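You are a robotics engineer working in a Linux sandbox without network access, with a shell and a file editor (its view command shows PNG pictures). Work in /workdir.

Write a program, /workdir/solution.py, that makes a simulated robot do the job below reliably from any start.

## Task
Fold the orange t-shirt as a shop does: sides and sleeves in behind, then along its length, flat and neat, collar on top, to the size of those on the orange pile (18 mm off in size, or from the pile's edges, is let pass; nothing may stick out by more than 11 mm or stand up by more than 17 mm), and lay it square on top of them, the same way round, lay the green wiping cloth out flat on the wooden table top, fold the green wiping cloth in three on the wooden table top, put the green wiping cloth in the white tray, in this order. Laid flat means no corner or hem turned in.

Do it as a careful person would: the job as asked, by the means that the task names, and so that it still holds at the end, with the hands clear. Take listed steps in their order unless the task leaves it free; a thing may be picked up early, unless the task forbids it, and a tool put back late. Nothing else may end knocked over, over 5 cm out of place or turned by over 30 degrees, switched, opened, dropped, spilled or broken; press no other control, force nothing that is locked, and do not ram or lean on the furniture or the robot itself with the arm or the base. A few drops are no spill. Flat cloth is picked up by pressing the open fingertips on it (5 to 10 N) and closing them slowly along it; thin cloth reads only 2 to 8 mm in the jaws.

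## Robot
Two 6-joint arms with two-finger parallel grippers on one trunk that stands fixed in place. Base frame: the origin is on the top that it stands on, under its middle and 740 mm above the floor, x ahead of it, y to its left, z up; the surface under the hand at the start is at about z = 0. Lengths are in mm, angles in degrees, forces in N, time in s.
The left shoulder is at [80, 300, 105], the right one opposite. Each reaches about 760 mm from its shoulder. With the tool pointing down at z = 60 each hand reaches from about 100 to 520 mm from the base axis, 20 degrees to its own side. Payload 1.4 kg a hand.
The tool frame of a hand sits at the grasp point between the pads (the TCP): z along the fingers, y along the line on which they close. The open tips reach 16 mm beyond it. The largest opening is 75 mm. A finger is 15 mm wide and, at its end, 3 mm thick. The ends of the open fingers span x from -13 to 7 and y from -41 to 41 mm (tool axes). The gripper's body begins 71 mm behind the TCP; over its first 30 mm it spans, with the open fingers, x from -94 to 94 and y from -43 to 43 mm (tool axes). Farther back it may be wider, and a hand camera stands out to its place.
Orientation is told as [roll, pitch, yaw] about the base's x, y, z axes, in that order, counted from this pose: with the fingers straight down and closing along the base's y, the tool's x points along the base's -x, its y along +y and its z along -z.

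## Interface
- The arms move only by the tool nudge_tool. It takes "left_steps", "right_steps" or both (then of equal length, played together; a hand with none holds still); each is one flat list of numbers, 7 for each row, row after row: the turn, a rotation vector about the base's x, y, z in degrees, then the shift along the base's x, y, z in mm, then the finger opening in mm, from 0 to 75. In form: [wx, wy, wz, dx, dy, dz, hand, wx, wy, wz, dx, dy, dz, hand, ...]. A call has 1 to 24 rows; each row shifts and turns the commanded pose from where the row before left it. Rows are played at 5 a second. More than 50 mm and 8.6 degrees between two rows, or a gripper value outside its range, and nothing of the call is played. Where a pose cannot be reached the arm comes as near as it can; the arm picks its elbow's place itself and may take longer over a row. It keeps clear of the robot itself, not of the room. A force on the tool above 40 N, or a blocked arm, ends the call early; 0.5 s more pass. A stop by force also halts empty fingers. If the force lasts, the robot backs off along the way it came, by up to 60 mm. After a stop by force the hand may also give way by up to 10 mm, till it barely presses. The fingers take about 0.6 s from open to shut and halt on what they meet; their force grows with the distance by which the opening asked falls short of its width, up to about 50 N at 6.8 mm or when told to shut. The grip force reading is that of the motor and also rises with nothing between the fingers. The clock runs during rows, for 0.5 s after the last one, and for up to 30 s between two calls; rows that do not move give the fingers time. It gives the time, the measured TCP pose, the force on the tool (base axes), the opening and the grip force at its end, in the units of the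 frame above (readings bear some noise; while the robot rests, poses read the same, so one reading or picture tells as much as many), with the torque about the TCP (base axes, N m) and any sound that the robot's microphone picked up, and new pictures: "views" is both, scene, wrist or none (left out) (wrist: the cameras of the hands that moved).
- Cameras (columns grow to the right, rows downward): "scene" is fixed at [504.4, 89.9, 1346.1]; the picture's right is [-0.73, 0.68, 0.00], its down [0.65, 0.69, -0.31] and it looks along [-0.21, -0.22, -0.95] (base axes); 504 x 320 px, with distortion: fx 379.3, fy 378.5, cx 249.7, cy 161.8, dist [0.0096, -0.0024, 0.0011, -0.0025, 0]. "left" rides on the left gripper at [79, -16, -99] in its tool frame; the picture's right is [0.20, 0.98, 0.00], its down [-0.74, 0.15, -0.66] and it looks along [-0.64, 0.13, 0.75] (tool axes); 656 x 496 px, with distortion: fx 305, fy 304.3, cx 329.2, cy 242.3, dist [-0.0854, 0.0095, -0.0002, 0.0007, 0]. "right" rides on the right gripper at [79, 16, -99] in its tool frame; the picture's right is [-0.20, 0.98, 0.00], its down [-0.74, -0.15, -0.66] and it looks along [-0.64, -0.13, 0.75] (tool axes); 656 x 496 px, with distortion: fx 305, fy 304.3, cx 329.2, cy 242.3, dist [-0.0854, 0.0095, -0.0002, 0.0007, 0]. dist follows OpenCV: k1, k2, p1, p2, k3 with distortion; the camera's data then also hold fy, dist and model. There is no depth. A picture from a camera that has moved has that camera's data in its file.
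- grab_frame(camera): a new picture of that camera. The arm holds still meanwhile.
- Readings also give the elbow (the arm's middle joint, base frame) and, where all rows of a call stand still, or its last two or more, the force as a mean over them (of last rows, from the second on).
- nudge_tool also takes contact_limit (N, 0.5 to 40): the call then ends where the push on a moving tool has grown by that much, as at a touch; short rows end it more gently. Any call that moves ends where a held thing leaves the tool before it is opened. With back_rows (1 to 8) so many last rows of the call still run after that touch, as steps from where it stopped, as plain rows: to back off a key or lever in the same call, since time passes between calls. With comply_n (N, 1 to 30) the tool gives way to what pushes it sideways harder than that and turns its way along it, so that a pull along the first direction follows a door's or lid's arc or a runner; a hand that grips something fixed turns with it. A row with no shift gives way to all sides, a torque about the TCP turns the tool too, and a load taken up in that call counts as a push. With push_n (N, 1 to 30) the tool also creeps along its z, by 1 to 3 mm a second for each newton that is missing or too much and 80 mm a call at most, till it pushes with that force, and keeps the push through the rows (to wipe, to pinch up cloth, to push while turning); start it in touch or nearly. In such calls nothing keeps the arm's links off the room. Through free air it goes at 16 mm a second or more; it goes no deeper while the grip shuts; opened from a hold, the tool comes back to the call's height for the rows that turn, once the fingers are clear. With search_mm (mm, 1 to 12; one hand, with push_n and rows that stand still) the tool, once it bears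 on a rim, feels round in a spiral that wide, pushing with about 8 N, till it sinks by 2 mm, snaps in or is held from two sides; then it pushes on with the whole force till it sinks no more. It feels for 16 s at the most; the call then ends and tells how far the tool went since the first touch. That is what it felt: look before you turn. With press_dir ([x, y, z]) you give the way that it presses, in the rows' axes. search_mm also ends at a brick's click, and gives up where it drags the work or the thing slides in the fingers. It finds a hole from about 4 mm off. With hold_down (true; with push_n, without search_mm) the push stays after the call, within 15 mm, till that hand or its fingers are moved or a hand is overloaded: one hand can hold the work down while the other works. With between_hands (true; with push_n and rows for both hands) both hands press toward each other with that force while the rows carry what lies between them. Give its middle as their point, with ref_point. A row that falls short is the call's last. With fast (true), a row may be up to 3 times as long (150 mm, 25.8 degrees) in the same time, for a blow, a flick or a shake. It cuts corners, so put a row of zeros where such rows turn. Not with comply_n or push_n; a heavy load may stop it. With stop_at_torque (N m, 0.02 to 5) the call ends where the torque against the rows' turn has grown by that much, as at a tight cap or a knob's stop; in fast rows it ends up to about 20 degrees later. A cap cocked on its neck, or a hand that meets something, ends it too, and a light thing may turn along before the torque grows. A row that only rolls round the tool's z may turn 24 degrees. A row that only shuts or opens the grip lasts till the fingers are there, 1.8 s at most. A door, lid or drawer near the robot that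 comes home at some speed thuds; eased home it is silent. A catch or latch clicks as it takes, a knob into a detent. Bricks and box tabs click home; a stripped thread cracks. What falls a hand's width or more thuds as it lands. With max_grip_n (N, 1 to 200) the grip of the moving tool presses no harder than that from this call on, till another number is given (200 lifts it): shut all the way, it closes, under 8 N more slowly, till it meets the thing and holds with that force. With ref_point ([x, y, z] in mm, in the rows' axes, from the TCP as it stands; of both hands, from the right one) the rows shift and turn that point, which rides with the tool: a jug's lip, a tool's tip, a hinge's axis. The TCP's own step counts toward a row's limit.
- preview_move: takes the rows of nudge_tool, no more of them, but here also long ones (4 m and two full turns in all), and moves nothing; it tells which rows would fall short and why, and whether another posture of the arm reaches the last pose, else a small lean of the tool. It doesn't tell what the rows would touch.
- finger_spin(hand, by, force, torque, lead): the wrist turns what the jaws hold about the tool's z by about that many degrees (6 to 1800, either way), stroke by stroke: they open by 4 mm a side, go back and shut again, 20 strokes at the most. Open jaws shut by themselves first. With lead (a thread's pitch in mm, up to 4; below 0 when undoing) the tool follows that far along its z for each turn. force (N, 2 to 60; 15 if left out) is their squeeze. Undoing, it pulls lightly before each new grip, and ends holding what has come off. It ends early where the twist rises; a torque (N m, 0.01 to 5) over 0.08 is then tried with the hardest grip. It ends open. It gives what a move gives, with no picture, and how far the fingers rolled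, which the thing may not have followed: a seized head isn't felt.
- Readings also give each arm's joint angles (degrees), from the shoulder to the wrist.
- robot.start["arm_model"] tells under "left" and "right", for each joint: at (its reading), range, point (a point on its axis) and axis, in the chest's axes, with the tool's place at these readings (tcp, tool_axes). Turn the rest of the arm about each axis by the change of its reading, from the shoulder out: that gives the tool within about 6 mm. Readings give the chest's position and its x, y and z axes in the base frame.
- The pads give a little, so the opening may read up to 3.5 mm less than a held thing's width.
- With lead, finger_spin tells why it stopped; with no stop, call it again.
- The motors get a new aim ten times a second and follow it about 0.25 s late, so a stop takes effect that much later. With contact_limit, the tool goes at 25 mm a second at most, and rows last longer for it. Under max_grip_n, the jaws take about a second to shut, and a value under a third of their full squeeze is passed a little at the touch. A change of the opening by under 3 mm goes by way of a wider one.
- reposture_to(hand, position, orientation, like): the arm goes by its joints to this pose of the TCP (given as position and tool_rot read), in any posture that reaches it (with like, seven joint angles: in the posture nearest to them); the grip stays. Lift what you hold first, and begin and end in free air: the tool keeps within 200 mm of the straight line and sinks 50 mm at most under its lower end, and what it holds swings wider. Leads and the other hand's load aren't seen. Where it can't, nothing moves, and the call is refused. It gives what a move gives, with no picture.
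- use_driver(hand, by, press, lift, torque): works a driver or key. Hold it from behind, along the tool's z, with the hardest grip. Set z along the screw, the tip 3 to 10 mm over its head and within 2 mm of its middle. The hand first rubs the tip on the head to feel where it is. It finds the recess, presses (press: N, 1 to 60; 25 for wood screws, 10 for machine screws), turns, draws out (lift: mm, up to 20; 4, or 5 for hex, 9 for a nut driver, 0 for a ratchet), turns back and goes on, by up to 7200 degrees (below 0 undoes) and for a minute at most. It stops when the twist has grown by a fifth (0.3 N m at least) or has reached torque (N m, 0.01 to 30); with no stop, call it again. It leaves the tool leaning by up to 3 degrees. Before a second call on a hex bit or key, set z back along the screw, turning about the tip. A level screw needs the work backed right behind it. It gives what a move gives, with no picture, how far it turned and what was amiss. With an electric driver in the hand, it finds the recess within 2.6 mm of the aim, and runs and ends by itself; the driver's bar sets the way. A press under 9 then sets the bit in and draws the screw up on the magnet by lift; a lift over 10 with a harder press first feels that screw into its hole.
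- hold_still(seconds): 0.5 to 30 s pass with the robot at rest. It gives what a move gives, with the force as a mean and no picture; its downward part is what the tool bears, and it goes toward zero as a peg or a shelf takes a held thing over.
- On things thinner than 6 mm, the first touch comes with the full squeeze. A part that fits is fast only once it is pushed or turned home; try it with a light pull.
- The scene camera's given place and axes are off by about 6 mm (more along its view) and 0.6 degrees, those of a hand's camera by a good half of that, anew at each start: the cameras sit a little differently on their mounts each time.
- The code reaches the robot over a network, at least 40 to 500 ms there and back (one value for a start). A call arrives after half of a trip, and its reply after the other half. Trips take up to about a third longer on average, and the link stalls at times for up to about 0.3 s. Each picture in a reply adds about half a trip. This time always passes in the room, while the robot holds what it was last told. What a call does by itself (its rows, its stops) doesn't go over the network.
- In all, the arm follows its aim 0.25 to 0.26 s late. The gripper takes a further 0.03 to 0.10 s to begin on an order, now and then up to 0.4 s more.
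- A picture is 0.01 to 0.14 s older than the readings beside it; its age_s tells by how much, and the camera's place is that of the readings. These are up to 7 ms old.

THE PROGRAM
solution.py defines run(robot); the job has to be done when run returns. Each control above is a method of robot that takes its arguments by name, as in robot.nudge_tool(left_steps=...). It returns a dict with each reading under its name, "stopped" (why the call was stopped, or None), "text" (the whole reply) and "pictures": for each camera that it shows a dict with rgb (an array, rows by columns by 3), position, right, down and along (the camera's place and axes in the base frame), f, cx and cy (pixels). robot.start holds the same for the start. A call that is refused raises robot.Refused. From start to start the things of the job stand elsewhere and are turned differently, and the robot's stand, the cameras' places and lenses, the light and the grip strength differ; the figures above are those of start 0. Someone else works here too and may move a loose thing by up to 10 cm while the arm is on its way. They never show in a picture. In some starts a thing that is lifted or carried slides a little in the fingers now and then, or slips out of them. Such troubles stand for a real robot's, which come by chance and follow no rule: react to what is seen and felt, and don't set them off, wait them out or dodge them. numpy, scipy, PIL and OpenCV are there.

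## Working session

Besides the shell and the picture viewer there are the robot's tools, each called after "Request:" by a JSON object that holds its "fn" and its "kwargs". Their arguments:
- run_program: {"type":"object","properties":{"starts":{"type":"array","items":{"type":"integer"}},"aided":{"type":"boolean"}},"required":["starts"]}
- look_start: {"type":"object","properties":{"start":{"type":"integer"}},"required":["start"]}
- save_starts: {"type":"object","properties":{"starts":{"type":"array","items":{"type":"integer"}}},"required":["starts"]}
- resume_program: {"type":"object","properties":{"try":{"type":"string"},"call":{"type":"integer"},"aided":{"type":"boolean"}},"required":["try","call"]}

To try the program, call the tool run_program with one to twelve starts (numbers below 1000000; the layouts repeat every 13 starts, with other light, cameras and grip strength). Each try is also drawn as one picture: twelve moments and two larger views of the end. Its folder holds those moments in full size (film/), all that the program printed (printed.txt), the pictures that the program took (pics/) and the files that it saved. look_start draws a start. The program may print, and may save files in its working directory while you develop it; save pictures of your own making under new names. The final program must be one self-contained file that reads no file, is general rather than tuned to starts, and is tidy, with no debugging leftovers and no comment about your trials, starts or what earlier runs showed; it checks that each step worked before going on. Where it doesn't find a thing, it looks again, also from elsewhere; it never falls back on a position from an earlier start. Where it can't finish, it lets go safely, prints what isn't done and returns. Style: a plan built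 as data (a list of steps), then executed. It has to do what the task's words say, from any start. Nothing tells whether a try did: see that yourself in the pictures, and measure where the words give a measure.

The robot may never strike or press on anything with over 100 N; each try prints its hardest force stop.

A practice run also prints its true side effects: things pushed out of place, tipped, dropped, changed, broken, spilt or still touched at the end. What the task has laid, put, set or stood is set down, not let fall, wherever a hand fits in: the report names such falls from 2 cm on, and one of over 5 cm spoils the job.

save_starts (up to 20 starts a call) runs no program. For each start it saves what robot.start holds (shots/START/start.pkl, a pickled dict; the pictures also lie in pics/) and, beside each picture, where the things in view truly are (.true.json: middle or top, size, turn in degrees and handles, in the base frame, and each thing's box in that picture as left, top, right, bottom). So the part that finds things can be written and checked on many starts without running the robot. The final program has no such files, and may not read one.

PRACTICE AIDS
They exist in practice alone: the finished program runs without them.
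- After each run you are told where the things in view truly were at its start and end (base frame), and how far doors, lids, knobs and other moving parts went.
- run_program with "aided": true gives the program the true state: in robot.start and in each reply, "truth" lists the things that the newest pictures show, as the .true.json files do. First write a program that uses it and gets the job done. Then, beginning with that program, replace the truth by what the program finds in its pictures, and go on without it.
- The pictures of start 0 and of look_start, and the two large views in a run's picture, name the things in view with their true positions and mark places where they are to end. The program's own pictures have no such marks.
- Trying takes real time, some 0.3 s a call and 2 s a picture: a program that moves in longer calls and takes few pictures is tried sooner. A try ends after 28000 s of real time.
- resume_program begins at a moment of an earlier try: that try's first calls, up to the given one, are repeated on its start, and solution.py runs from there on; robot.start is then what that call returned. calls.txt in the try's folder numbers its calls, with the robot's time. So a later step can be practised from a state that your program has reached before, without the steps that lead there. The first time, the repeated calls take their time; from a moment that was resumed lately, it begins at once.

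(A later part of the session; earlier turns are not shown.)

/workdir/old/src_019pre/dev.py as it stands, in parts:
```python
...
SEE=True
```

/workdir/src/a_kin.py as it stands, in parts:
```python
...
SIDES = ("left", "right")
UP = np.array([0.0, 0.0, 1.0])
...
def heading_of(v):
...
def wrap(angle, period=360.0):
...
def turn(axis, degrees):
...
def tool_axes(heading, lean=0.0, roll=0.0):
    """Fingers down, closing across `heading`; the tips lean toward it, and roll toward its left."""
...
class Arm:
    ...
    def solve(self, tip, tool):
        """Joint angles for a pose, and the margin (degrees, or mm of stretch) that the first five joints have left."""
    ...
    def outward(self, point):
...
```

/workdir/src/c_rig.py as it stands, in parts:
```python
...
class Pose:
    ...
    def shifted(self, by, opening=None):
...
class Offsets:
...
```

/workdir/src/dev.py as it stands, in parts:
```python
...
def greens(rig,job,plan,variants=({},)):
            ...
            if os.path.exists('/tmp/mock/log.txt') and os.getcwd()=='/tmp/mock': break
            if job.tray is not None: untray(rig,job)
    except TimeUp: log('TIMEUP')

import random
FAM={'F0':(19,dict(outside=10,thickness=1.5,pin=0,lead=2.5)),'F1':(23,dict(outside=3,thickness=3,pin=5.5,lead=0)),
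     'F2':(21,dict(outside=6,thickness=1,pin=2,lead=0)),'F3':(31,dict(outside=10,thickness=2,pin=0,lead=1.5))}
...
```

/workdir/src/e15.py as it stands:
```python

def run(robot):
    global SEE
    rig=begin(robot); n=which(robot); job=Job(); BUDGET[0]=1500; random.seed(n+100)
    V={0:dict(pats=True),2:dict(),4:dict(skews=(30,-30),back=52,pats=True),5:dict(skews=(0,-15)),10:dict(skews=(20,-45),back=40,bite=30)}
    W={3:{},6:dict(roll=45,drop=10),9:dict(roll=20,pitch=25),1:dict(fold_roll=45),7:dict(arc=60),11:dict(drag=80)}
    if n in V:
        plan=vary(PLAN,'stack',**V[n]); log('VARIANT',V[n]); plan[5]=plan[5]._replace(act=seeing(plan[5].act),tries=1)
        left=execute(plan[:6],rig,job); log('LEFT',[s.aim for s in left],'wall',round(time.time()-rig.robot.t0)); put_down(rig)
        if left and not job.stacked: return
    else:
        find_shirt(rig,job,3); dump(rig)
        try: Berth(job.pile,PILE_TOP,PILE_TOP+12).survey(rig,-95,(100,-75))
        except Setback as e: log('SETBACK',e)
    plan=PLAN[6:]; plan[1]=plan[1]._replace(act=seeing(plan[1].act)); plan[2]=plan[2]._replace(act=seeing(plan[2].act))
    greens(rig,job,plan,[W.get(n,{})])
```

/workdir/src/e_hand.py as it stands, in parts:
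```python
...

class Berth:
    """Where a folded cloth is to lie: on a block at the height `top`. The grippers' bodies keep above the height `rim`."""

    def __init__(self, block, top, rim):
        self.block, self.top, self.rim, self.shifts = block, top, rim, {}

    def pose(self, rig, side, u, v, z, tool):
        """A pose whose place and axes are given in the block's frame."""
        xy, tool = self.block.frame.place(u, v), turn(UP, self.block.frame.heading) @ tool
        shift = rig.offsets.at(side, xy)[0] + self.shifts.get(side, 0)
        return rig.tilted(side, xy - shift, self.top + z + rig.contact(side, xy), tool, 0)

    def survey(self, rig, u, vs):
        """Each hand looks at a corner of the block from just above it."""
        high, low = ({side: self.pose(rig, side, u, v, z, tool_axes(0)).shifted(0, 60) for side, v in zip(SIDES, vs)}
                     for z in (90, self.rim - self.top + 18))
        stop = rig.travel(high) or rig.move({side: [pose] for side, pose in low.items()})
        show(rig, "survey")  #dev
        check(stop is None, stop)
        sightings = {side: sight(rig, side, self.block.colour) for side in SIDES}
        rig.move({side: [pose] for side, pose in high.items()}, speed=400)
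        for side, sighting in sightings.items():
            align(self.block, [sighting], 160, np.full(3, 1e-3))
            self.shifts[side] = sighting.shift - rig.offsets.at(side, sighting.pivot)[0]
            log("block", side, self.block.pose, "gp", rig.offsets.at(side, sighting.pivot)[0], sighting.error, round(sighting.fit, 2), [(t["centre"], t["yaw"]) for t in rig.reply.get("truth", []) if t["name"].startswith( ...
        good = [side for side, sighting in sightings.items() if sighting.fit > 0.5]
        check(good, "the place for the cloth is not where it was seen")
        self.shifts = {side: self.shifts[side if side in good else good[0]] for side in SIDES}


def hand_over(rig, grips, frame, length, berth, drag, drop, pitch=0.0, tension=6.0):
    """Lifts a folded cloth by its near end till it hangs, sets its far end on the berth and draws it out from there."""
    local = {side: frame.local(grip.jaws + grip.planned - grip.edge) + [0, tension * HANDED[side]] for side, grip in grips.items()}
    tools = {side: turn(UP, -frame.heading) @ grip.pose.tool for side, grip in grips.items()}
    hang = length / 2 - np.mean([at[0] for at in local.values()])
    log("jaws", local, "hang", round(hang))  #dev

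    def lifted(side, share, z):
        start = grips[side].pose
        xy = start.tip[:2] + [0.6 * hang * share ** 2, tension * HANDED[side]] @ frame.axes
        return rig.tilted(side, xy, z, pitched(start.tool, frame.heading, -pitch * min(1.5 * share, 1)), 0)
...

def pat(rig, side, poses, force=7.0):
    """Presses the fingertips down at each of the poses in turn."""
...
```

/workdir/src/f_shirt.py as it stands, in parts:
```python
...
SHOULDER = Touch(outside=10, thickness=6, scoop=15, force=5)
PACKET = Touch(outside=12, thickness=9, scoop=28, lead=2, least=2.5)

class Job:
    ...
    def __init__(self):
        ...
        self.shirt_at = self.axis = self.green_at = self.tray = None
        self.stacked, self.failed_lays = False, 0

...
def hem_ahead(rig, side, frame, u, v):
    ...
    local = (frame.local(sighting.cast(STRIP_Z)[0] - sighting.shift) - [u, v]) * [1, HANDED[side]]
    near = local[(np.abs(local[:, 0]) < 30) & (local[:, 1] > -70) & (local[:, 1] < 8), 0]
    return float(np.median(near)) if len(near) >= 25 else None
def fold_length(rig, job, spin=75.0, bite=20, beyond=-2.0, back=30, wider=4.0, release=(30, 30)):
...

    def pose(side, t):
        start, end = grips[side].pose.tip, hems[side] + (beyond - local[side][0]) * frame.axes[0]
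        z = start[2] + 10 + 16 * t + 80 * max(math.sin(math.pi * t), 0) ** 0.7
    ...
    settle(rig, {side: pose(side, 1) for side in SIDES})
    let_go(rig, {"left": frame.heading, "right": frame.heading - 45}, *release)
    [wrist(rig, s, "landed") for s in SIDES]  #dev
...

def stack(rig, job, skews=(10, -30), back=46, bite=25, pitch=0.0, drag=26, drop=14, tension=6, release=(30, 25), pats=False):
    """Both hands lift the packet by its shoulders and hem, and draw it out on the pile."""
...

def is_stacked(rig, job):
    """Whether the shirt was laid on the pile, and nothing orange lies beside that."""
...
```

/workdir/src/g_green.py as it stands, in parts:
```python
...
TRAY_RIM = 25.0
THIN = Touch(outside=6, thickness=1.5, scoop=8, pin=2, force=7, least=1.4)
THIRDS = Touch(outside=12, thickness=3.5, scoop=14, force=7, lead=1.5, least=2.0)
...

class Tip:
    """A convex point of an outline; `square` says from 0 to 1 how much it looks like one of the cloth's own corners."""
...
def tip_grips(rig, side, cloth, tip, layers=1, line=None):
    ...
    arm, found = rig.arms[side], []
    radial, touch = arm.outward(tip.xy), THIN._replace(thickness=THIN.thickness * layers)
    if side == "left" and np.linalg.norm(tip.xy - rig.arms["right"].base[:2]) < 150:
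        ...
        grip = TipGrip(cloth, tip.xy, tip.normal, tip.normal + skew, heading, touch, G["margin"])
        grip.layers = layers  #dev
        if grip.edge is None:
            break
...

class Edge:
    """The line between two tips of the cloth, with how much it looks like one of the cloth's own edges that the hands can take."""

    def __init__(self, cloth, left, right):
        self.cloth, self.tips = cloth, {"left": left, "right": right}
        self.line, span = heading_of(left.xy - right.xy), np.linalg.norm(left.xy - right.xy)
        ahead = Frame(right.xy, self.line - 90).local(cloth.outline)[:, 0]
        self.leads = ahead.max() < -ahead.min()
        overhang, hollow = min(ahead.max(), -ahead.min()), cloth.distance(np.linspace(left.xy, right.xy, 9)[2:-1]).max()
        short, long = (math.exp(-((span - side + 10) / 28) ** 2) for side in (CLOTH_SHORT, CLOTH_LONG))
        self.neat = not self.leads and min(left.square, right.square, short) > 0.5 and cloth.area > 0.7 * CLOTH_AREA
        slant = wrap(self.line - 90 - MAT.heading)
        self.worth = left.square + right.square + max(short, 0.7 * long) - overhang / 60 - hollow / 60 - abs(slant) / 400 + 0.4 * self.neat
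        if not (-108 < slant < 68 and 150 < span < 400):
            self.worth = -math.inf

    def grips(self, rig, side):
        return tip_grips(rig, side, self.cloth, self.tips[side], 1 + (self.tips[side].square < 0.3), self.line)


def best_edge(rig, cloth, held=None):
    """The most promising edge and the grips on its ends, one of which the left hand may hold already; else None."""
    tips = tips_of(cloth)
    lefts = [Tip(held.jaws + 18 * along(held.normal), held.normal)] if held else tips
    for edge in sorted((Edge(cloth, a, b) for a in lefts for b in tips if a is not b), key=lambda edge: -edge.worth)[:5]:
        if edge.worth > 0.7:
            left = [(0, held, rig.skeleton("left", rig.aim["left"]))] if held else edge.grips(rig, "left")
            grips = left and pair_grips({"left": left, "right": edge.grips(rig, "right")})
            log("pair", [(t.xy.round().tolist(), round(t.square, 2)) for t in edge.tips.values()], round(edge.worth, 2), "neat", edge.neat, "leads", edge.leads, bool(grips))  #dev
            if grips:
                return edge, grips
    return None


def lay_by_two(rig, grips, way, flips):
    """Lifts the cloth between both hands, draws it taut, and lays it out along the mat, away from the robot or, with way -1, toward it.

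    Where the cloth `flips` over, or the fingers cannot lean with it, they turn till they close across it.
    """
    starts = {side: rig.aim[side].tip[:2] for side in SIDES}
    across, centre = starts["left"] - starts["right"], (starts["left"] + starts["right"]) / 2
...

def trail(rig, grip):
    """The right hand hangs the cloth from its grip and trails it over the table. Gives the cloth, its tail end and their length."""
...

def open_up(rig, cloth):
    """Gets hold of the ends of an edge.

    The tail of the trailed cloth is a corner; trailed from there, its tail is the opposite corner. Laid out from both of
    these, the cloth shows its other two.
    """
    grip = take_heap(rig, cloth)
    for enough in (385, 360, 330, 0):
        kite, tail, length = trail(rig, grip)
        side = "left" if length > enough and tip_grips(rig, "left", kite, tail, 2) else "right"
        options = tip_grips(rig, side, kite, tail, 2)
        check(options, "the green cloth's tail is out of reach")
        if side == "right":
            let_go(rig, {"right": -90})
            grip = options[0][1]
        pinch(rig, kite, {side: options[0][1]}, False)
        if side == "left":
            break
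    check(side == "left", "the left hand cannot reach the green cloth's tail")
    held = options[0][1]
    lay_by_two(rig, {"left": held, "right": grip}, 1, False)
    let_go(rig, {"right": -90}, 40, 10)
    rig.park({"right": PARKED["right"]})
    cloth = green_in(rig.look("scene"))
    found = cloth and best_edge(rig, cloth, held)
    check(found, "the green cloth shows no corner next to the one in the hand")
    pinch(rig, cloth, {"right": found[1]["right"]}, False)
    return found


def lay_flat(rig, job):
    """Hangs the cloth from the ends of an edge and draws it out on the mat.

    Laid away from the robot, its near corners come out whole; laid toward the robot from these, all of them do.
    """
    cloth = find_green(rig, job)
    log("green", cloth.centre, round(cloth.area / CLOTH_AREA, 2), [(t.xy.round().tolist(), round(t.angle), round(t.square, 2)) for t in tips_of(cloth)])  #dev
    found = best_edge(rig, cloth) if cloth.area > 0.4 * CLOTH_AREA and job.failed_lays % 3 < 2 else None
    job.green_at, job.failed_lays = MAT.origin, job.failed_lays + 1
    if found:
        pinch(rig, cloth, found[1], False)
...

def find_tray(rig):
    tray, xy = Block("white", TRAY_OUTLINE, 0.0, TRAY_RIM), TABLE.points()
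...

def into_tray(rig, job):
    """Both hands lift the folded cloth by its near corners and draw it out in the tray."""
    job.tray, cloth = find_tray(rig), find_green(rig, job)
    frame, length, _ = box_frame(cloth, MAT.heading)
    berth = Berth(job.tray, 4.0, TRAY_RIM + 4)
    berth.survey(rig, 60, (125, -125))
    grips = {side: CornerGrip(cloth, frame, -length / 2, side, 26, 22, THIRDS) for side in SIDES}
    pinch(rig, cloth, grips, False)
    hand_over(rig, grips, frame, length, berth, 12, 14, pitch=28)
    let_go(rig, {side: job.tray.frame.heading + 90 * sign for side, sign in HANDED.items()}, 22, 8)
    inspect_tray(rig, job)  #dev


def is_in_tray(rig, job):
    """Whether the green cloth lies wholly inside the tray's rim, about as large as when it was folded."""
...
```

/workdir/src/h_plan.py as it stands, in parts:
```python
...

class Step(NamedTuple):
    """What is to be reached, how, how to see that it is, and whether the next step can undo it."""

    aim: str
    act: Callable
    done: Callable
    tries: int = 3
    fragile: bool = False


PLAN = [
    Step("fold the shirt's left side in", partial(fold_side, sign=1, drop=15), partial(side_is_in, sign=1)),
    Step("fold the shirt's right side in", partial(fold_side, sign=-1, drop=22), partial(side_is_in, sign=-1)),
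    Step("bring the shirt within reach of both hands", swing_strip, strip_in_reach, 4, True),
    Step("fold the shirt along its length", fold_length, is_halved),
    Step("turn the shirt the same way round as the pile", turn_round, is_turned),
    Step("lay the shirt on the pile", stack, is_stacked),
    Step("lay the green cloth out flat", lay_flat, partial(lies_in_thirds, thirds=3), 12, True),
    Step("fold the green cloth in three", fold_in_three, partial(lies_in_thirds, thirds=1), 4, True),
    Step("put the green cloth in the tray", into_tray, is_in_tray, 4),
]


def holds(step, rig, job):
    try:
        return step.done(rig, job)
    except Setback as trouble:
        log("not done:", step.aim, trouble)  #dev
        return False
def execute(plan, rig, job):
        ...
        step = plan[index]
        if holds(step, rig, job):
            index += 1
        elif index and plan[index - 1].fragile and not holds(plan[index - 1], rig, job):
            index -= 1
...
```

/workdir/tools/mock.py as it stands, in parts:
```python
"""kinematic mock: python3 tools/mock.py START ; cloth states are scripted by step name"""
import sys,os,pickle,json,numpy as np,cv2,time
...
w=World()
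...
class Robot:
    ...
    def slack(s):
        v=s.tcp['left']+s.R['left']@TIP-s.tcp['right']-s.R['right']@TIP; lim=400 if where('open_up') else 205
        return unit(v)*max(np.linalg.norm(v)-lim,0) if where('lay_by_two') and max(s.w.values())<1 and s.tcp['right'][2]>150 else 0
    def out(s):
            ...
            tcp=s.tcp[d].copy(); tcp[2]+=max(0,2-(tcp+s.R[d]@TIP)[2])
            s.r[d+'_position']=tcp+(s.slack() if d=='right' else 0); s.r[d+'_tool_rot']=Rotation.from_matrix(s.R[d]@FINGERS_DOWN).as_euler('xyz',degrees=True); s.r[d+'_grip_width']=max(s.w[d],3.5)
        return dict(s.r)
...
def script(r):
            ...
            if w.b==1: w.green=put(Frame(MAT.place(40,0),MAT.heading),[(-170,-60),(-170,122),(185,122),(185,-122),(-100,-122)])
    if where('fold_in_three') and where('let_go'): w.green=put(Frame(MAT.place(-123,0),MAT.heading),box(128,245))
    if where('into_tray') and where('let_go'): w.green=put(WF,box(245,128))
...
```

```bash
cd /workdir && python3 - <<'EOF'
def sub(path, old, new, count=1):
    s=open(path).read(); assert old in s, (path, old[:60]); open(path,'w').write(s.replace(old,new,count))
def cut(path, a, b, new):
    s=open(path).read(); i=s.index(a); j=s.index(b,i) if b else len(s); open(path,'w').write(s[:i]+new+s[j:])
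e='src/e_hand.py'
cut(e,'class Berth:','def pat(','''class Berth:
    """Where a folded cloth is to lie: on a block at the height `top`, `aside` from its middle. The grippers keep above `rim`."""

    def __init__(self, block, top, rim, aside):
        self.block, self.top, self.rim, self.aside, self.shifts = block, top, rim, aside, {}

    def pose(self, rig, side, u, v, z, tool):
        """A pose whose place and axes are given in the block's frame."""
        xy, tool = self.block.frame.place(u + self.aside[0], v + self.aside[1]), turn(UP, self.block.frame.heading) @ tool
        shift = rig.offsets.at(side, xy)[0] + self.shifts.get(side, 0)
        return rig.tilted(side, xy - shift, self.top + z + rig.contact(side, xy), tool, 0)

    def survey(self, rig, u, vs):
        """Each hand looks at a corner of the block from just above it."""
        high, low = ({side: self.pose(rig, side, u, v, z, tool_axes(0)).shifted(0, 60) for side, v in zip(SIDES, vs)}
                     for z in (90, self.rim - self.top + 18))
        stop = rig.travel(high) or rig.move({side: [pose] for side, pose in low.items()})
        show(rig, "survey")  #dev
        check(stop is None, stop)
        sightings = {side: sight(rig, side, self.block.colour) for side in SIDES}
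        rig.move({side: [pose] for side, pose in high.items()}, speed=400)
        shifts = {}
        for side, sighting in sightings.items():
            align(self.block, [sighting], 160, np.full(3, 1e-3))
            if sighting.fit > 0.5:
                shifts[side] = sighting.shift - rig.offsets.at(side, sighting.pivot)[0]
            log("block", side, self.block.pose, "gp", rig.offsets.at(side, sighting.pivot)[0], sighting.error, round(sighting.fit, 2), [(t["centre"], t["yaw"]) for t in rig.reply.get("truth", []) if t["name"].startswith(("folded", "white"))])  #dev
        check(shifts, "the place for the cloth is not where it was seen")
        mean = np.mean(list(shifts.values()), axis=0)
        self.shifts = {side: (shifts.get(side, mean) + mean) / 2 for side in SIDES}


def hand_over(rig, grips, frame, length, berth, drag, drop, tools, tension=6.0):
    """Lifts a folded cloth by its near end till it hangs, sets its far end on the berth and draws it out from there.

    `tools` are the axes that the hands take on the way, in the cloth's frame.
    """
    local = {side: frame.local(grip.jaws + grip.planned - grip.edge) + [0, tension * HANDED[side]] for side, grip in grips.items()}
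    hang = length / 2 - np.mean([at[0] for at in local.values()])
    log("jaws", local, "hang", round(hang))  #dev

    def lifted(side, share, z):
        start = grips[side].pose
        xy = start.tip[:2] + [0.6 * hang * share ** 2, tension * HANDED[side]] @ frame.axes
        return rig.tilted(side, xy, z, start.toward(Pose(start.tip, turn(UP, frame.heading) @ tools[side], 0), share).tool, 0)

    def laid(side, ahead, z):
        return berth.pose(rig, side, local[side][0] + ahead, local[side][1], z, tools[side])

    def reached(pose):
        return rig.arms["right"].solve(pose.tip, pose.tool)[1] > 4

    carry(rig, {side: [lifted(side, share, 15 + share * hang) for share in (0.12, 0.3, 0.5, 0.75, 1)]
                + [lifted(side, 1, berth.rim + hang + 25)] for side in grips}, speed=170)
    snap(rig, "hang"); [wrist(rig, s, "hang") for s in grips if SEE]  #dev
    rig.obstacles[berth.block] = berth.rim
    while drag > -20 and not reached(laid("right", hang + drag, hang + 10)):
        drag -= 4
    log("drag", drag)  #dev
    carry(rig, {side: [laid(side, hang + drag - 8, hang + berth.rim - berth.top + 20), laid(side, hang + drag, hang + 10)]
                for side in grips}, speed=170)
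    snap(rig, "over", z=berth.top) if SEE else None  #dev
    path = [*np.linspace((hang + min(drag - 18, -4), hang - 14), (40, drop + 20), 7), (14, drop + 5), (0, drop)]
    carry(rig, {side: [laid(side, ahead, z) for ahead, z in path] for side in grips}, speed=130)
    settle(rig, {side: laid(side, 0, drop) for side in grips}, berth.block.frame.heading)
    snap(rig, "laid", z=berth.top); [wrist(rig, s, "laid") for s in grips if SEE]  #dev


''')
cut(e,'def pat(',None,'''def pat(rig, side, poses, force):
    """Presses the fingertips down at each of the poses in turn."""
    stop = rig.travel({side: poses[0].shifted(50 * UP)})
    path = []
    for pose in poses:
        path += [pose.shifted(36 * UP), pose.shifted(10 * UP)] + [rig.pressing(side, pose, force * share) for share in (0.2, 0.6, 1, 1)]
        path += [pose, pose.shifted(36 * UP)]
    stop = stop or rig.move({side: path + [poses[-1].shifted(60 * UP)]}, speed=300)
    show(rig, "patted", [side])  #dev
    check(stop is None, stop)
''')

f='src/f_shirt.py'
sub(f,"PACKET = Touch(outside=12, thickness=9, scoop=28, lead=2, least=2.5)","PACKET = Touch(outside=12, thickness=14, scoop=28, lead=2, least=4.2)")
sub(f,"self.stacked, self.failed_lays = False, 0","self.stacked, self.failed_lays, self.lays = False, 0, []")
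sub(f,"(np.abs(local[:, 0]) < 30) & (local[:, 1] > -70)","(np.abs(local[:, 0]) < 38) & (local[:, 1] > -70)")
cut(f,'    def pose(side, t):\n        start, end = grips[side].pose.tip, hems','    let_go(rig, {"left": frame.heading, "right"','''    def pose(side, t, lower=0.0):
        start, end = grips[side].pose.tip, hems[side] + (beyond - local[side][0]) * frame.axes[0]
        z = start[2] + 10 + 16 * t + 80 * max(math.sin(math.pi * t), 0) ** 0.7 - lower
        lean = 30 * min(1, 4 * t) * (1 if side == "right" else min(1, 2.5 * (1 - t) * (not lower)))
        tool = held_tool(side, frame.heading, HANDED[side] * spin * min(1, 2 * t), lean)
        return rig.tilted(side, start[:2] + (end - start[:2]) * ease(t), z, tool, 0)

    carry(rig, {side: [pose(side, t) for t in np.linspace(0, 0.74, 11)[1:]] + [pose(side, 0.83, 22)] * 2 for side in SIDES}, speed=190)
    seen = {side: hem_ahead(rig, side, frame, *frame.local(hems[side])) for side in SIDES}
    log("hem", seen)  #dev
    known = [gap for gap in seen.values() if gap is not None] or [0.0]
    for side, gap in seen.items():
        hems[side] += (np.mean(known) if gap is None else (2 * gap + np.mean(known)) / 3) * frame.axes[0]
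    carry(rig, {side: [pose(side, 0.95, 4), pose(side, 1)] for side in SIDES}, speed=120)
    settle(rig, {side: pose(side, 1) for side in SIDES}, frame.heading)
''')
cut(f,'def stack(','def is_stacked','''def stack(rig, job, skews=(20, -45), back=40, depth=28, drag=26, drop=14, tension=6, release=(30, 25), pats=0, touch=PACKET):
    """Both hands lift the packet by its shoulders and hem, and draw it out on the pile."""
    packet, frame, length, width = find_packet(rig, job)
    frame = Frame(frame.origin, frame.heading + 180)
    berth = Berth(job.pile, PILE_TOP, PILE_TOP + PACKET_THICKNESS / 2, (-14, 0))
    berth.survey(rig, -81, (100, -75))
    grips = {side: CornerGrip(packet, frame, -length / 2, side, back, depth / math.cos(math.radians(skew)), touch, skew)
             for side, skew in zip(SIDES, skews)}
    pinch(rig, packet, grips, False)
    tools = {side: turn(UP, -frame.heading) @ grip.pose.tool for side, grip in grips.items()}
    hand_over(rig, grips, frame, length, berth, drag, drop, tools, tension)
    let_go(rig, {side: grip.normal - frame.heading + job.pile.frame.heading for side, grip in grips.items()}, *release)
    job.stacked, rig.obstacles[job.pile] = True, PILE_TOP + 40
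    rig.park({"right": -40})
    snap(rig, "stacked")  #dev
    if pats:
        inspect_pile(rig, job)  #dev
        rig.obstacles[job.pile] = PILE_TOP + 20
        rig.park({"right": -40})
        for spots in ([(u, v) for v in (84, -84) for u in (-90, -45, 0)], [(u, v) for v in (-80, 80) for u in (50, 100)], [(104, v) for v in (40, 0, -40)]):
            pat(rig, "left", [berth.pose(rig, "left", u, v, 8, tool_axes(0)).shifted(0, 18) for u, v in spots], pats)
            snap(rig, "patted")  #dev
        rig.obstacles[job.pile] = PILE_TOP + 40
    inspect_pile(rig, job)  #dev


''')

g='src/g_green.py'
cut(g,'THIN = Touch','class Tip:','''THIN = Touch(outside=10, thickness=2, scoop=8, force=7, lead=1.5, least=1.4)
THIRDS = Touch(outside=12, thickness=6, scoop=16, force=7, lead=1.5, least=2.0)
G.update(margin=30.0, drop=12.0, opening=24.0, slide=25.0, roll=35.0, pitch=38.0, speed=260.0, drag=55.0, fold_drop=18.0, over=8.0, fold_spin=True)


''')
sub(g,"THIN._replace(thickness=THIN.thickness * layers)","THIN._replace(thickness=THIN.thickness + 1.5 * (layers - 1))")
sub(g,"        grip.layers = layers  #dev\n","")
cut(g,'class Edge:','def trail(','''class Edge:
    """The line between two tips of the cloth; its worth is about the log odds that it is one of the cloth's own edges."""

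    def __init__(self, cloth, left, right, widest):
        self.cloth, self.tips = cloth, {"left": left, "right": right}
        self.line, span = heading_of(left.xy - right.xy), np.linalg.norm(left.xy - right.xy)
        ahead = Frame(right.xy, self.line - 90).local(cloth.outline)[:, 0]
        self.leads = ahead.max() < -ahead.min()
        overhang, hollow = min(ahead.max(), -ahead.min()), cloth.distance(np.linspace(left.xy, right.xy, 9)[2:-1]).max()
        slant, spread = wrap(self.line - 90 - MAT.heading), cloth.area / CLOTH_AREA
        self.trails = not self.leads and abs(span - CLOTH_SHORT + 12) < 30 and spread > 0.7 and overhang < 45
        self.neat = self.trails and (min(left.square, right.square) > 0.5 or abs(slant) < 35 and spread > 0.75)
        self.worth = 3.1 - overhang / 75 - max(hollow, 0) / 18 - span / 270 - 2.9 * (span > widest - 1 and spread < 0.75)
        self.worth += self.neat - abs(slant) / 200 + sum(0.3 * tip.square - max(tip.angle - 100, 0) / 25 for tip in (left, right))
        if not (-108 < slant < 68 and 150 < span < 410):
            self.worth = -math.inf

    def grips(self, rig):
        """A pinch at each end, by hand; None if the arms cannot make them."""
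        return pair_grips({side: tip_grips(rig, side, self.cloth, tip, 1 + (tip.square < 0.3), self.line) for side, tip in self.tips.items()})


def best_edge(rig, cloth):
    """The most promising edge and the grips on its ends; None if no edge is promising."""
    tips = tips_of(cloth)
    pairs = [(a, b) for a in tips for b in tips if a is not b]
    widest = max((np.linalg.norm(a.xy - b.xy) for a, b in pairs), default=0)
    for edge in sorted((Edge(cloth, a, b, widest) for a, b in pairs), key=lambda edge: -edge.worth)[:5]:
        grips = edge.grips(rig) if edge.worth > -0.4 else None
        log("pair", [(t.xy.round().tolist(), round(t.square, 2)) for t in edge.tips.values()], round(edge.worth, 2), "neat", edge.neat, "leads", edge.leads, bool(grips)) if edge.worth > -1 else None  #dev
        if grips:
            return edge, grips
    return None


class Pair:
    """Both hands, holding the ends of an edge that they turn square to `heading`, if one is given.

    They lean forward, and inward by the angle `inward` from that; with `across` they turn till they close across the edge.
    """

    def __init__(self, rig, grips, inward, across, heading=None):
        starts = {side: rig.aim[side].tip[:2] for side in SIDES}
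        line = starts["left"] - starts["right"]
        self.rig, self.inward, self.heading = rig, inward, heading_of(line) - 90 if heading is None else heading
        self.centre, self.width = (starts["left"] + starts["right"]) / 2, np.linalg.norm(line)
        self.slant, self.turns = wrap(heading_of(line) - 90 - self.heading), {}
        for side, grip in grips.items():
            radial, relative = rig.arms[side].outward(starts[side]), wrap(grip.heading - self.heading - self.slant)
            self.turns[side] = radial + wrap(grip.heading - radial), (90 * np.sign(relative - 8) - relative) * across - self.slant
        log("lay", "slant", round(self.slant), "width", round(self.width), {s: np.round(t) for s, t in self.turns.items()})  #dev

    def poses(self, centre, z, width, pitch, share=1.0):
        frame, goals = Frame(centre, self.heading + self.slant * (1 - share)), {}
        for side, sign in HANDED.items():
            xy, arm, (heading, spin) = frame.place(0, sign * width / 2), self.rig.arms[side], self.turns[side]
            heading = np.clip(heading + spin * share, arm.outward(xy) - 102, arm.outward(xy) + 102)
            room = max(np.linalg.norm(xy - arm.base[:2]) - 130, 0) / 3.5
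            if side == "left" and self.inward < 30:
                room = max(xy[0] - 190, 35) / 2.5
            goals[side] = self.rig.tilted(side, xy, z, pitched(tool_axes(heading), frame.heading - self.inward * sign, min(pitch, room)), 0)
        return goals

    def follow(self, rows, speed):
        carry(self.rig, {side: [row[side] for row in rows] for side in SIDES}, speed=speed)


def lay_by_two(rig, grips, way, flips):
    """Lifts the cloth between both hands, draws it taut, and lays it out along the mat: away from the robot or, with way -1, toward it."""
    pair = Pair(rig, grips, 20 if way > 0 else 35, flips or way < 0, MAT.heading)
    width, pitch = min(pair.width - 12, 385), G["pitch"] if way > 0 else G["roll"]
    log("way", way, "flips", flips)  #dev

    def course(width):
        """How far the cloth hangs down from hands that far apart, and where they begin and end to lay it."""
        depth = float(np.interp(width, (250, 290), (CLOTH_LONG - 22, CLOTH_SHORT - 22)))
        ends = (MAT_NEAR - 38, depth - 140) if way > 0 else (MAT_NEAR + 22 + depth + G["drag"], MAT_NEAR + 22)
        return depth, *(rig.offsets.to_arm("right", MAT.place(u, 110 - width / 2)) for u in ends)

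    depth, first, last = course(width)
    pair.follow([pair.poses(pair.centre + (first - pair.centre) * ease(t), 25 + depth * min(1, 1.4 * t) ** 0.8, width, pitch * t, ease(t))
                 for t in np.linspace(0, 1, 9)[1:]], 320)
    for _ in range(10):
        width += 16
        pair.follow([pair.poses(course(width)[1], depth + 25, width, pitch)], 150)
        reached = np.linalg.norm(rig.read("left").tip - rig.read("right").tip)
        log("taut", round(width), round(reached))  #dev
        if width - reached > 19 or reached > 370:
            break
    width = min(width, reached + 8)
    depth, first, last = course(width)
    heights = np.interp(np.linspace(0, 1, 11), (0, 0.3, 1), (depth + 20, depth - 45, G["drop"] + rig.contact("left", last)))
    pair.follow([pair.poses(first + (last - first) * t, z, width, pitch) for t, z in zip(np.linspace(0, 1, 11), heights)], G["speed"])
    snap(rig, "laid") if SEE else None; [wrist(rig, s, "glaid") for s in SIDES if SEE and way < 0]  #dev
    let_go(rig, {side: MAT.heading + sign * (50 if way > 0 else 150) for side, sign in HANDED.items()}, G["opening"], G["slide"])


''')
cut(g,'def open_up(','def find_tray','''def open_up(rig, cloth):
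    """Lays a heap out from two opposite corners, so that it shows its other two.

    The tail of the trailed cloth is a corner; trailed from there, its tail is the opposite corner.
    """
    grip = take_heap(rig, cloth)
    for enough in (385, 360, 330, 0):
        kite, tail, length = trail(rig, grip)
        side = "left" if length > enough and tip_grips(rig, "left", kite, tail, 2) else "right"
        options = tip_grips(rig, side, kite, tail, 2)
        check(options, "the green cloth's tail is out of reach")
        if side == "right":
            let_go(rig, {"right": -90})
            grip = options[0][1]
        pinch(rig, kite, {side: options[0][1]}, False)
        if side == "left":
            return lay_by_two(rig, {"left": options[0][1], "right": grip}, 1, False)
    raise Setback("the left hand cannot reach the green cloth's tail")


def lay_flat(rig, job):
    """Hangs the cloth from the ends of an edge and draws it out on the mat.

    Laid away from the robot, its near corners come out whole; laid toward the robot from these, all of them do.
    """
    cloth = find_green(rig, job)
    log("green", cloth.centre, round(cloth.area / CLOTH_AREA, 2), [(t.xy.round().tolist(), round(t.angle), round(t.square, 2)) for t in tips_of(cloth)])  #dev
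    found = best_edge(rig, cloth) if cloth.area > 0.33 * CLOTH_AREA and job.failed_lays % 3 < 2 else None
    job.green_at, job.failed_lays, way = MAT.origin, job.failed_lays + 1, 1
    if found:
        edge, grips = found
        way = -1 if edge.neat and job.lays[-1:] != [-1] else 1
        pinch(rig, cloth, grips, False)
        lay_by_two(rig, grips, way, not edge.leads)
    else:
        open_up(rig, cloth)
    job.failed_lays, job.lays = 0, job.lays + [way]


def lies_as_oblong(rig, job, share, slack):
    """Whether the cloth lies along the mat with whole corners, its full width and a share of its length."""
    cloth = find_green(rig, job)
    frame, length, width = box_frame(cloth, MAT.heading)
    gaps = cloth.distance([frame.place(u * length / 2, v * width / 2) for u in (-1, 1) for v in (-1, 1)])
    far, aside = MAT.local(frame.place(length / 2, 0))
    log("oblong", round(share, 2), slack, "far", round(far), round(aside), round(frame.heading), round(length), round(width), round(cloth.area / length / width, 3), gaps)  #dev
    return (abs(length - CLOTH_LONG * share) < slack and abs(width - CLOTH_SHORT) < slack and gaps.max() < slack
            and cloth.area > (1 - slack / 250) * length * width
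            and 110 + 60 * share - slack < far < 205 + slack and abs(aside) < 55 + slack and abs(frame.heading - MAT.heading) < 6 + slack)


def lies_flat(rig, job):
    return lies_as_oblong(rig, job, 1, min(12 + 2 * job.lays.count(-1), 20))


def fold_in_three(rig, job):
    """Both hands lift the near edge and drape the cloth on its far third, out and back."""
    cloth = find_green(rig, job)
    frame, length, width = box_frame(cloth, MAT.heading)
    corners = (Tip(frame.place(-length / 2, sign * width / 2), frame.heading + 135 * sign) for sign in HANDED.values())
    grips = Edge(cloth, *corners, math.inf).grips(rig)
    check(grips, "the green cloth's near corners are out of reach")
    pinch(rig, cloth, grips, False)
    pair, third = Pair(rig, grips, 35, G["fold_spin"]), (length - 10) / 3
    held = np.mean([frame.local(grip.jaws)[0] for grip in grips.values()]) + length / 2
    fold, floor = length - third, rig.contact("left", frame.origin)
    log("held at", round(held))  #dev

    def poses(u, z):
        share = min((u - held) / (0.8 * fold - held), 1)
        return pair.poses(pair.centre + (u - held) * frame.axes[0], floor + z, pair.width + 10 * min(3 * share, 1), G["roll"] * share, ease(share))

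    way_out = [(u, 12 + u - held) for u in np.linspace(held + 8, fold - 20, 6)] + [(fold + 25, fold - held - 18)]
    pair.follow([poses(u, z) for u, z in way_out + [(length + G["over"], third - held + 8)] * 2], 170)
    snap(rig, "out"); [wrist(rig, s, "fout") for s in SIDES]  #dev
    end = fold + held, G["fold_drop"]
    pair.follow([poses(u, z) for u, z in ((length - 25, third - held - 8), (end[0] + 22, end[1] + 14), end)], 130)
    settle(rig, poses(*end), frame.heading)
    [wrist(rig, s, "flaid") for s in SIDES]  #dev
    let_go(rig, {side: frame.heading + 150 * sign for side, sign in HANDED.items()}, G["opening"], G["slide"])
    [wrist(rig, s, "ffreed") for s in SIDES]  #dev


''')
cut(g,'def into_tray','def is_in_tray','''def into_tray(rig, job):
    """Both hands lift the folded cloth by its near corners and draw it out in the tray."""
    job.tray, cloth = find_tray(rig), find_green(rig, job)
    frame, length, _ = box_frame(cloth, MAT.heading)
    berth = Berth(job.tray, 4.0, TRAY_RIM + 4, (0, -8))
    berth.survey(rig, 60, (93, -117))
    grips = {side: CornerGrip(cloth, frame, -length / 2, side, 35, 26, THIRDS) for side in SIDES}
    pinch(rig, cloth, grips, False)
    hand_over(rig, grips, frame, length, berth, 10, 14, {"left": tool_axes(0, -20), "right": tool_axes(0)})
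    let_go(rig, {side: job.tray.frame.heading + 90 * sign for side, sign in HANDED.items()}, 22, 8)
    inspect_tray(rig, job)  #dev


''')

h='src/h_plan.py'
cut(h,'class Step','def holds','''class Step(NamedTuple):
    """What is to be reached, how, how to see that it is, and, if the next step can undo it, how to see that it still is."""

    aim: str
    act: Callable
    done: Callable
    tries: int = 3
    kept: Callable = None


lies_spread = partial(lies_as_oblong, share=1, slack=24)
lies_folded = partial(lies_as_oblong, share=1 / 3, slack=30)

PLAN = [
    Step("fold the shirt's left side in", partial(fold_side, sign=1, drop=15), partial(side_is_in, sign=1)),
    Step("fold the shirt's right side in", partial(fold_side, sign=-1, drop=22), partial(side_is_in, sign=-1)),
    Step("bring the shirt within reach of both hands", swing_strip, strip_in_reach, 4, strip_in_reach),
    Step("fold the shirt along its length", fold_length, is_halved),
    Step("turn the shirt the same way round as the pile", turn_round, is_turned),
    Step("lay the shirt on the pile", stack, is_stacked),
    Step("lay the green cloth out flat", lay_flat, lies_flat, 20, lies_spread),
    Step("fold the green cloth in three", fold_in_three, lies_folded, 5, lies_folded),
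    Step("put the green cloth in the tray", into_tray, is_in_tray, 5),
]


''')
sub(h,'''def holds(step, rig, job):
    try:
        return step.done(rig, job)
    except Setback as trouble:
        log("not done:", step.aim, trouble)  #dev''','''def holds(test, rig, job):
    try:
        return test(rig, job)
    except Setback as trouble:
        log("not done:", trouble)  #dev''')
sub(h,"if holds(step, rig, job):","if holds(step.done, rig, job):")
sub(h,"plan[index - 1].fragile and not holds(plan[index - 1], rig, job)","plan[index - 1].kept and not holds(plan[index - 1].kept, rig, job)")
d='src/dev.py'
cut(d,'import random\nFAM',None,'')
sub(d,"if job.tray is not None: untray(rig,job)","job.lays=[]\n            if job.tray is not None: untray(rig,job)")
open('src/e15.py','w').write('''

def run(robot):
    global SEE
    rig=begin(robot); n=which(robot); job=Job(); BUDGET[0]=2300
    V={0:dict(pats=10),2:dict(pats=20),4:dict(pats=15,depth=32),5:dict(pats=25,back=34),10:dict(pats=15),7:dict(pats=20,touch=PACKET._replace(force=9)),12:dict(pats=10,skews=(30,-40))}
    W={3:{},6:dict(fold_spin=False),9:dict(over=20),1:dict(fold_drop=26),11:dict(over=0)}
    if n in V:
        plan=vary(PLAN,'stack',**V[n]); log('VARIANT',V[n]); plan[5]=plan[5]._replace(act=seeing(plan[5].act),tries=1)
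        left=execute(plan[:6],rig,job); log('LEFT',[s.aim for s in left],'wall',round(time.time()-rig.robot.t0)); put_down(rig)
        if left and not job.stacked: return
    else:
        find_shirt(rig,job,3); dump(rig)
    plan=PLAN[6:]; plan[1]=plan[1]._replace(act=seeing(plan[1].act)); plan[2]=plan[2]._replace(act=seeing(plan[2].act))
    greens(rig,job,plan,[W.get(n,{})])
''')
m='tools/mock.py'
sub(m,"w.green=put(Frame(MAT.place(-123,0),MAT.heading),box(128,245))","w.green=put(Frame(MAT.place(123,0),MAT.heading),box(128,245))")
sub(m,"lim=400 if where('open_up') else 205","lim=390 if where('open_up') else 190")
sub(m,"max(s.w[d],3.5)","max(s.w[d],4.5)")
EOF
tools/build.sh a_kin.py b_cam.py c_rig.py d_see.py e_hand.py f_shirt.py g_green.py h_plan.py dev.py e15.py; for s in 10 3; do timeout 280 python3 tools/mock.py $s 2>&1 | tail -5; grep -E '!!|SETBACK|LEFT|STEP|^way|^oblong' /tmp/mock/log.txt | cut -c1-210; done
```

```text
built
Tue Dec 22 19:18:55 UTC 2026
clock 1345.3999999999987 cpu 79.71699228199999
STEP fold the shirt's left side in call 2 t 1.9000000000000001
STEP fold the shirt's right side in call 17 t 21.400000000000002
STEP bring the shirt within reach of both hands call 32 t 40.699999999999996
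STEP fold the shirt along its length call 36 t 49.199999999999996
STEP turn the shirt the same way round as the pile call 53 t 68.8
STEP lay the shirt on the pile call 58 t 84.8
   !! {'pileleft': (31, [581.0, 174.0, -37.0], [-98.0, -17.0])}
   !! {'pileleft': (37, [582.0, 209.0, -33.0], [-93.0, 17.0])}
LEFT [] wall 10
oblong 1 12 far -270 -293 35 172 165 0.793 [39.5 -1.5 29.8 43. ]
STEP lay the green cloth out flat call 127 t 171.19999999999996
   !! {'lowleft': -1}
   !! {'lowleft': -9}
   !! {'lowleft': 8}
way 1 flips False
oblong 1 12 far 131 -89 12 223 296 0.91 [65.4 64.   9.4  8.3]
STEP lay the green cloth out flat call 166 t 230.1
   !! {'lowleft': -1}
   !! {'lowleft': -9}
   !! {'lowleft': 8}
way 1 flips False
oblong 1 12 far 131 -89 12 223 296 0.91 [65.4 64.   9.4  8.3]
STEP lay the green cloth out flat call 205 t 288.79999999999995
   !! {'lowleft': -1}
   !! {'lowleft': -9}
   !! {'lowleft': 8}
way 1 flips False
oblong 1 12 far 131 -89 12 223 296 0.91 [65.4 64.   9.4  8.3]
STEP lay the green cloth out flat call 244 t 347.5
   !! {'lowleft': -1}
   !! {'lowleft': -9}
   !! {'lowleft': 8}
way 1 flips False
oblong 1 12 far 131 -89 12 223 296 0.91 [65.4 64.   9.4  8.3]
STEP lay the green cloth out flat call 283 t 406.20000000000005
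   !! {'lowleft': -1}
   !! {'lowleft': -9}
   !! {'lowleft': 8}
way 1 flips False
oblong 1 12 far 131 -89 12 223 296 0.91 [65.4 64.   9.4  8.3]
STEP lay the green cloth out flat call 322 t 464.9000000000001
   !! {'lowleft': -1}
   !! {'lowleft': -9}
   !! {'lowleft': 8}
way 1 flips False
oblong 1 12 far 131 -89 12 223 296 0.91 [65.4 64.   9.4  8.3]
STEP lay the green cloth out flat call 361 t 523.6000000000001
   !! {'lowleft': -1}
   !! {'lowleft': -9}
   !! {'lowleft': 8}
way 1 flips False
oblong 1 12 far 131 -89 12 223 296 0.91 [65.4 64.   9.4  8.3]
STEP lay the green cloth out flat call 400 t 582.3000000000001
   !! {'lowleft': -1}
   !! {'lowleft': -9}
   !! {'lowleft': 8}
way 1 flips False
oblong 1 12 far 131 -89 12 223 296 0.91 [65.4 64.   9.4  8.3]
STEP lay the green cloth out flat call 439 t 641.0
   !! {'lowleft': -1}
   !! {'lowleft': -9}
   !! {'lowleft': 8}
way 1 flips False
oblong 1 12 far 131 -89 12 223 296 0.91 [65.4 64.   9.4  8.3]
STEP lay the green cloth out flat call 478 t 699.6999999999999
   !! {'lowleft': -1}
   !! {'lowleft': -9}
   !! {'lowleft': 8}
way 1 flips False
oblong 1 12 far 131 -89 12 223 296 0.91 [65.4 64.   9.4  8.3]
STEP lay the green cloth out flat call 517 t 758.3999999999999
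   !! {'lowleft': -1}
   !! {'lowleft': -9}
   !! {'lowleft': 8}
way 1 flips False
oblong 1 12 far 131 -89 12 223 296 0.91 [65.4 64.   9.4  8.3]
STEP lay the green cloth out flat call 556 t 817.0999999999998
   !! {'lowleft': -1}
   !! {'lowleft': -9}
   !! {'lowleft': 8}
way 1 flips False
oblong 1 12 far 131 -89 12 223 296 0.91 [65.4 64.   9.4  8.3]
STEP lay the green cloth out flat call 595 t 875.7999999999997
   !! {'lowleft': -1}
   !! {'lowleft': -9}
   !! {'lowleft': 8}
way 1 flips False
oblong 1 12 far 131 -89 12 223 296 0.91 [65.4 64.   9.4  8.3]
STEP lay the green cloth out flat call 634 t 934.4999999999997
   !! {'lowleft': -1}
   !! {'lowleft': -9}
   !! {'lowleft': 8}
way 1 flips False
oblong 1 12 far 131 -89 12 223 296 0.91 [65.4 64.   9.4  8.3]
STEP lay the green cloth out flat call 673 t 993.1999999999996
   !! {'lowleft': -1}
   !! {'lowleft': -9}
   !! {'lowleft': 8}
way 1 flips False
oblong 1 12 far 131 -89 12 223 296 0.91 [65.4 64.   9.4  8.3]
STEP lay the green cloth out flat call 712 t 1051.8999999999996
   !! {'lowleft': -1}
   !! {'lowleft': -9}
   !! {'lowleft': 8}
way 1 flips False
oblong 1 12 far 131 -89 12 223 296 0.91 [65.4 64.   9.4  8.3]
STEP lay the green cloth out flat call 751 t 1110.5999999999995
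   !! {'lowleft': -1}
   !! {'lowleft': -9}
   !! {'lowleft': 8}
way 1 flips False
oblong 1 12 far 131 -89 12 223 296 0.91 [65.4 64.   9.4  8.3]
STEP lay the green cloth out flat call 790 t 1169.2999999999993
   !! {'lowleft': -1}
   !! {'lowleft': -9}
   !! {'lowleft': 8}
way 1 flips False
oblong 1 12 far 131 -89 12 223 296 0.91 [65.4 64.   9.4  8.3]
STEP lay the green cloth out flat call 829 t 1227.999999999999
   !! {'lowleft': -1}
   !! {'lowleft': -9}
   !! {'lowleft': 8}
way 1 flips False
oblong 1 12 far 131 -89 12 223 296 0.91 [65.4 64.   9.4  8.3]
STEP lay the green cloth out flat call 868 t 1286.699999999999
   !! {'lowleft': -1}
   !! {'lowleft': -9}
   !! {'lowleft': 8}
way 1 flips False
oblong 1 12 far 131 -89 12 223 296 0.91 [65.4 64.   9.4  8.3]
LEFT ['lay the green cloth out flat', 'fold the green cloth in three', 'put the green cloth in the tray'] wall 80
clock 1209.3999999999992 cpu 58.824621314000005
oblong 1 12 far -345 -272 34 171 163 0.793 [42.8 -0.2 27.6 42.5]
STEP lay the green cloth out flat call 10 t 13.4
   !! {'lowleft': -1}
   !! {'lowleft': -10}
   !! {'lowleft': 8}
way 1 flips False
   !! {'pileleft': (65, [519.0, -95.0, 45.0], [-111.0, -98.0])}
oblong 1 12 far 133 -86 12 224 296 0.909 [65.3 64.  11.3 11.4]
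STEP lay the green cloth out flat call 50 t 73.19999999999999
   !! {'lowleft': -1}
   !! {'lowleft': -10}
   !! {'lowleft': 8}
way 1 flips False
   !! {'pileleft': (65, [519.0, -95.0, 45.0], [-111.0, -98.0])}
oblong 1 12 far 133 -86 12 224 296 0.909 [65.3 64.  11.3 11.4]
STEP lay the green cloth out flat call 90 t 133.0
   !! {'lowleft': -1}
   !! {'lowleft': -10}
   !! {'lowleft': 8}
way 1 flips False
   !! {'pileleft': (65, [519.0, -95.0, 45.0], [-111.0, -98.0])}
oblong 1 12 far 133 -86 12 224 296 0.909 [65.3 64.  11.3 11.4]
STEP lay the green cloth out flat call 130 t 192.8
   !! {'lowleft': -1}
   !! {'lowleft': -10}
   !! {'lowleft': 8}
way 1 flips False
   !! {'pileleft': (65, [519.0, -95.0, 45.0], [-111.0, -98.0])}
oblong 1 12 far 133 -86 12 224 296 0.909 [65.3 64.  11.3 11.4]
STEP lay the green cloth out flat call 170 t 252.60000000000002
   !! {'lowleft': -1}
   !! {'lowleft': -10}
   !! {'lowleft': 8}
way 1 flips False
   !! {'pileleft': (65, [519.0, -95.0, 45.0], [-111.0, -98.0])}
oblong 1 12 far 133 -86 12 224 296 0.909 [65.3 64.  11.3 11.4]
STEP lay the green cloth out flat call 210 t 312.40000000000003
   !! {'lowleft': -1}
   !! {'lowleft': -10}
   !! {'lowleft': 8}
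way 1 flips False
   !! {'pileleft': (65, [519.0, -95.0, 45.0], [-111.0, -98.0])}
oblong 1 12 far 133 -86 12 224 296 0.909 [65.3 64.  11.3 11.4]
STEP lay the green cloth out flat call 250 t 372.20000000000005
   !! {'lowleft': -1}
   !! {'lowleft': -10}
   !! {'lowleft': 8}
way 1 flips False
   !! {'pileleft': (65, [519.0, -95.0, 45.0], [-111.0, -98.0])}
oblong 1 12 far 133 -86 12 224 296 0.909 [65.3 64.  11.3 11.4]
STEP lay the green cloth out flat call 290 t 432.00000000000006
   !! {'lowleft': -1}
   !! {'lowleft': -10}
   !! {'lowleft': 8}
way 1 flips False
   !! {'pileleft': (65, [519.0, -95.0, 45.0], [-111.0, -98.0])}
oblong 1 12 far 133 -86 12 224 296 0.909 [65.3 64.  11.3 11.4]
STEP lay the green cloth out flat call 330 t 491.80000000000007
   !! {'lowleft': -1}
   !! {'lowleft': -10}
   !! {'lowleft': 8}
way 1 flips False
   !! {'pileleft': (65, [519.0, -95.0, 45.0], [-111.0, -98.0])}
oblong 1 12 far 133 -86 12 224 296 0.909 [65.3 64.  11.3 11.4]
STEP lay the green cloth out flat call 370 t 551.6
   !! {'lowleft': -1}
   !! {'lowleft': -10}
   !! {'lowleft': 8}
way 1 flips False
   !! {'pileleft': (65, [519.0, -95.0, 45.0], [-111.0, -98.0])}
oblong 1 12 far 133 -86 12 224 296 0.909 [65.3 64.  11.3 11.4]
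STEP lay the green cloth out flat call 410 t 611.4
   !! {'lowleft': -1}
   !! {'lowleft': -10}
   !! {'lowleft': 8}
way 1 flips False
   !! {'pileleft': (65, [519.0, -95.0, 45.0], [-111.0, -98.0])}
oblong 1 12 far 133 -86 12 224 296 0.909 [65.3 64.  11.3 11.4]
STEP lay the green cloth out flat call 450 t 671.1999999999999
   !! {'lowleft': -1}
   !! {'lowleft': -10}
   !! {'lowleft': 8}
way 1 flips False
   !! {'pileleft': (65, [519.0, -95.0, 45.0], [-111.0, -98.0])}
oblong 1 12 far 133 -86 12 224 296 0.909 [65.3 64.  11.3 11.4]
STEP lay the green cloth out flat call 490 t 730.9999999999999
   !! {'lowleft': -1}
   !! {'lowleft': -10}
   !! {'lowleft': 8}
way 1 flips False
   !! {'pileleft': (65, [519.0, -95.0, 45.0], [-111.0, -98.0])}
oblong 1 12 far 133 -86 12 224 296 0.909 [65.3 64.  11.3 11.4]
STEP lay the green cloth out flat call 530 t 790.7999999999998
   !! {'lowleft': -1}
   !! {'lowleft': -10}
   !! {'lowleft': 8}
way 1 flips False
   !! {'pileleft': (65, [519.0, -95.0, 45.0], [-111.0, -98.0])}
oblong 1 12 far 133 -86 12 224 296 0.909 [65.3 64.  11.3 11.4]
STEP lay the green cloth out flat call 570 t 850.5999999999998
   !! {'lowleft': -1}
   !! {'lowleft': -10}
   !! {'lowleft': 8}
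way 1 flips False
   !! {'pileleft': (65, [519.0, -95.0, 45.0], [-111.0, -98.0])}
oblong 1 12 far 133 -86 12 224 296 0.909 [65.3 64.  11.3 11.4]
STEP lay the green cloth out flat call 610 t 910.3999999999997
   !! {'lowleft': -1}
   !! {'lowleft': -10}
   !! {'lowleft': 8}
way 1 flips False
   !! {'pileleft': (65, [519.0, -95.0, 45.0], [-111.0, -98.0])}
oblong 1 12 far 133 -86 12 224 296 0.909 [65.3 64.  11.3 11.4]
STEP lay the green cloth out flat call 650 t 970.1999999999997
   !! {'lowleft': -1}
   !! {'lowleft': -10}
   !! {'lowleft': 8}
way 1 flips False
   !! {'pileleft': (65, [519.0, -95.0, 45.0], [-111.0, -98.0])}
oblong 1 12 far 133 -86 12 224 296 0.909 [65.3 64.  11.3 11.4]
STEP lay the green cloth out flat call 690 t 1029.9999999999993
   !! {'lowleft': -1}
   !! {'lowleft': -10}
   !! {'lowleft': 8}
way 1 flips False
   !! {'pileleft': (65, [519.0, -95.0, 45.0], [-111.0, -98.0])}
oblong 1 12 far 133 -86 12 224 296 0.909 [65.3 64.  11.3 11.4]
STEP lay the green cloth out flat call 730 t 1089.7999999999993
   !! {'lowleft': -1}
   !! {'lowleft': -10}
   !! {'lowleft': 8}
way 1 flips False
   !! {'pileleft': (65, [519.0, -95.0, 45.0], [-111.0, -98.0])}
oblong 1 12 far 133 -86 12 224 296 0.909 [65.3 64.  11.3 11.4]
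STEP lay the green cloth out flat call 770 t 1149.5999999999992
   !! {'lowleft': -1}
   !! {'lowleft': -10}
   !! {'lowleft': 8}
way 1 flips False
   !! {'pileleft': (65, [519.0, -95.0, 45.0], [-111.0, -98.0])}
oblong 1 12 far 133 -86 12 224 296 0.909 [65.3 64.  11.3 11.4]
LEFT ['lay the green cloth out flat', 'fold the green cloth in three', 'put the green cloth in the tray'] wall 63
```

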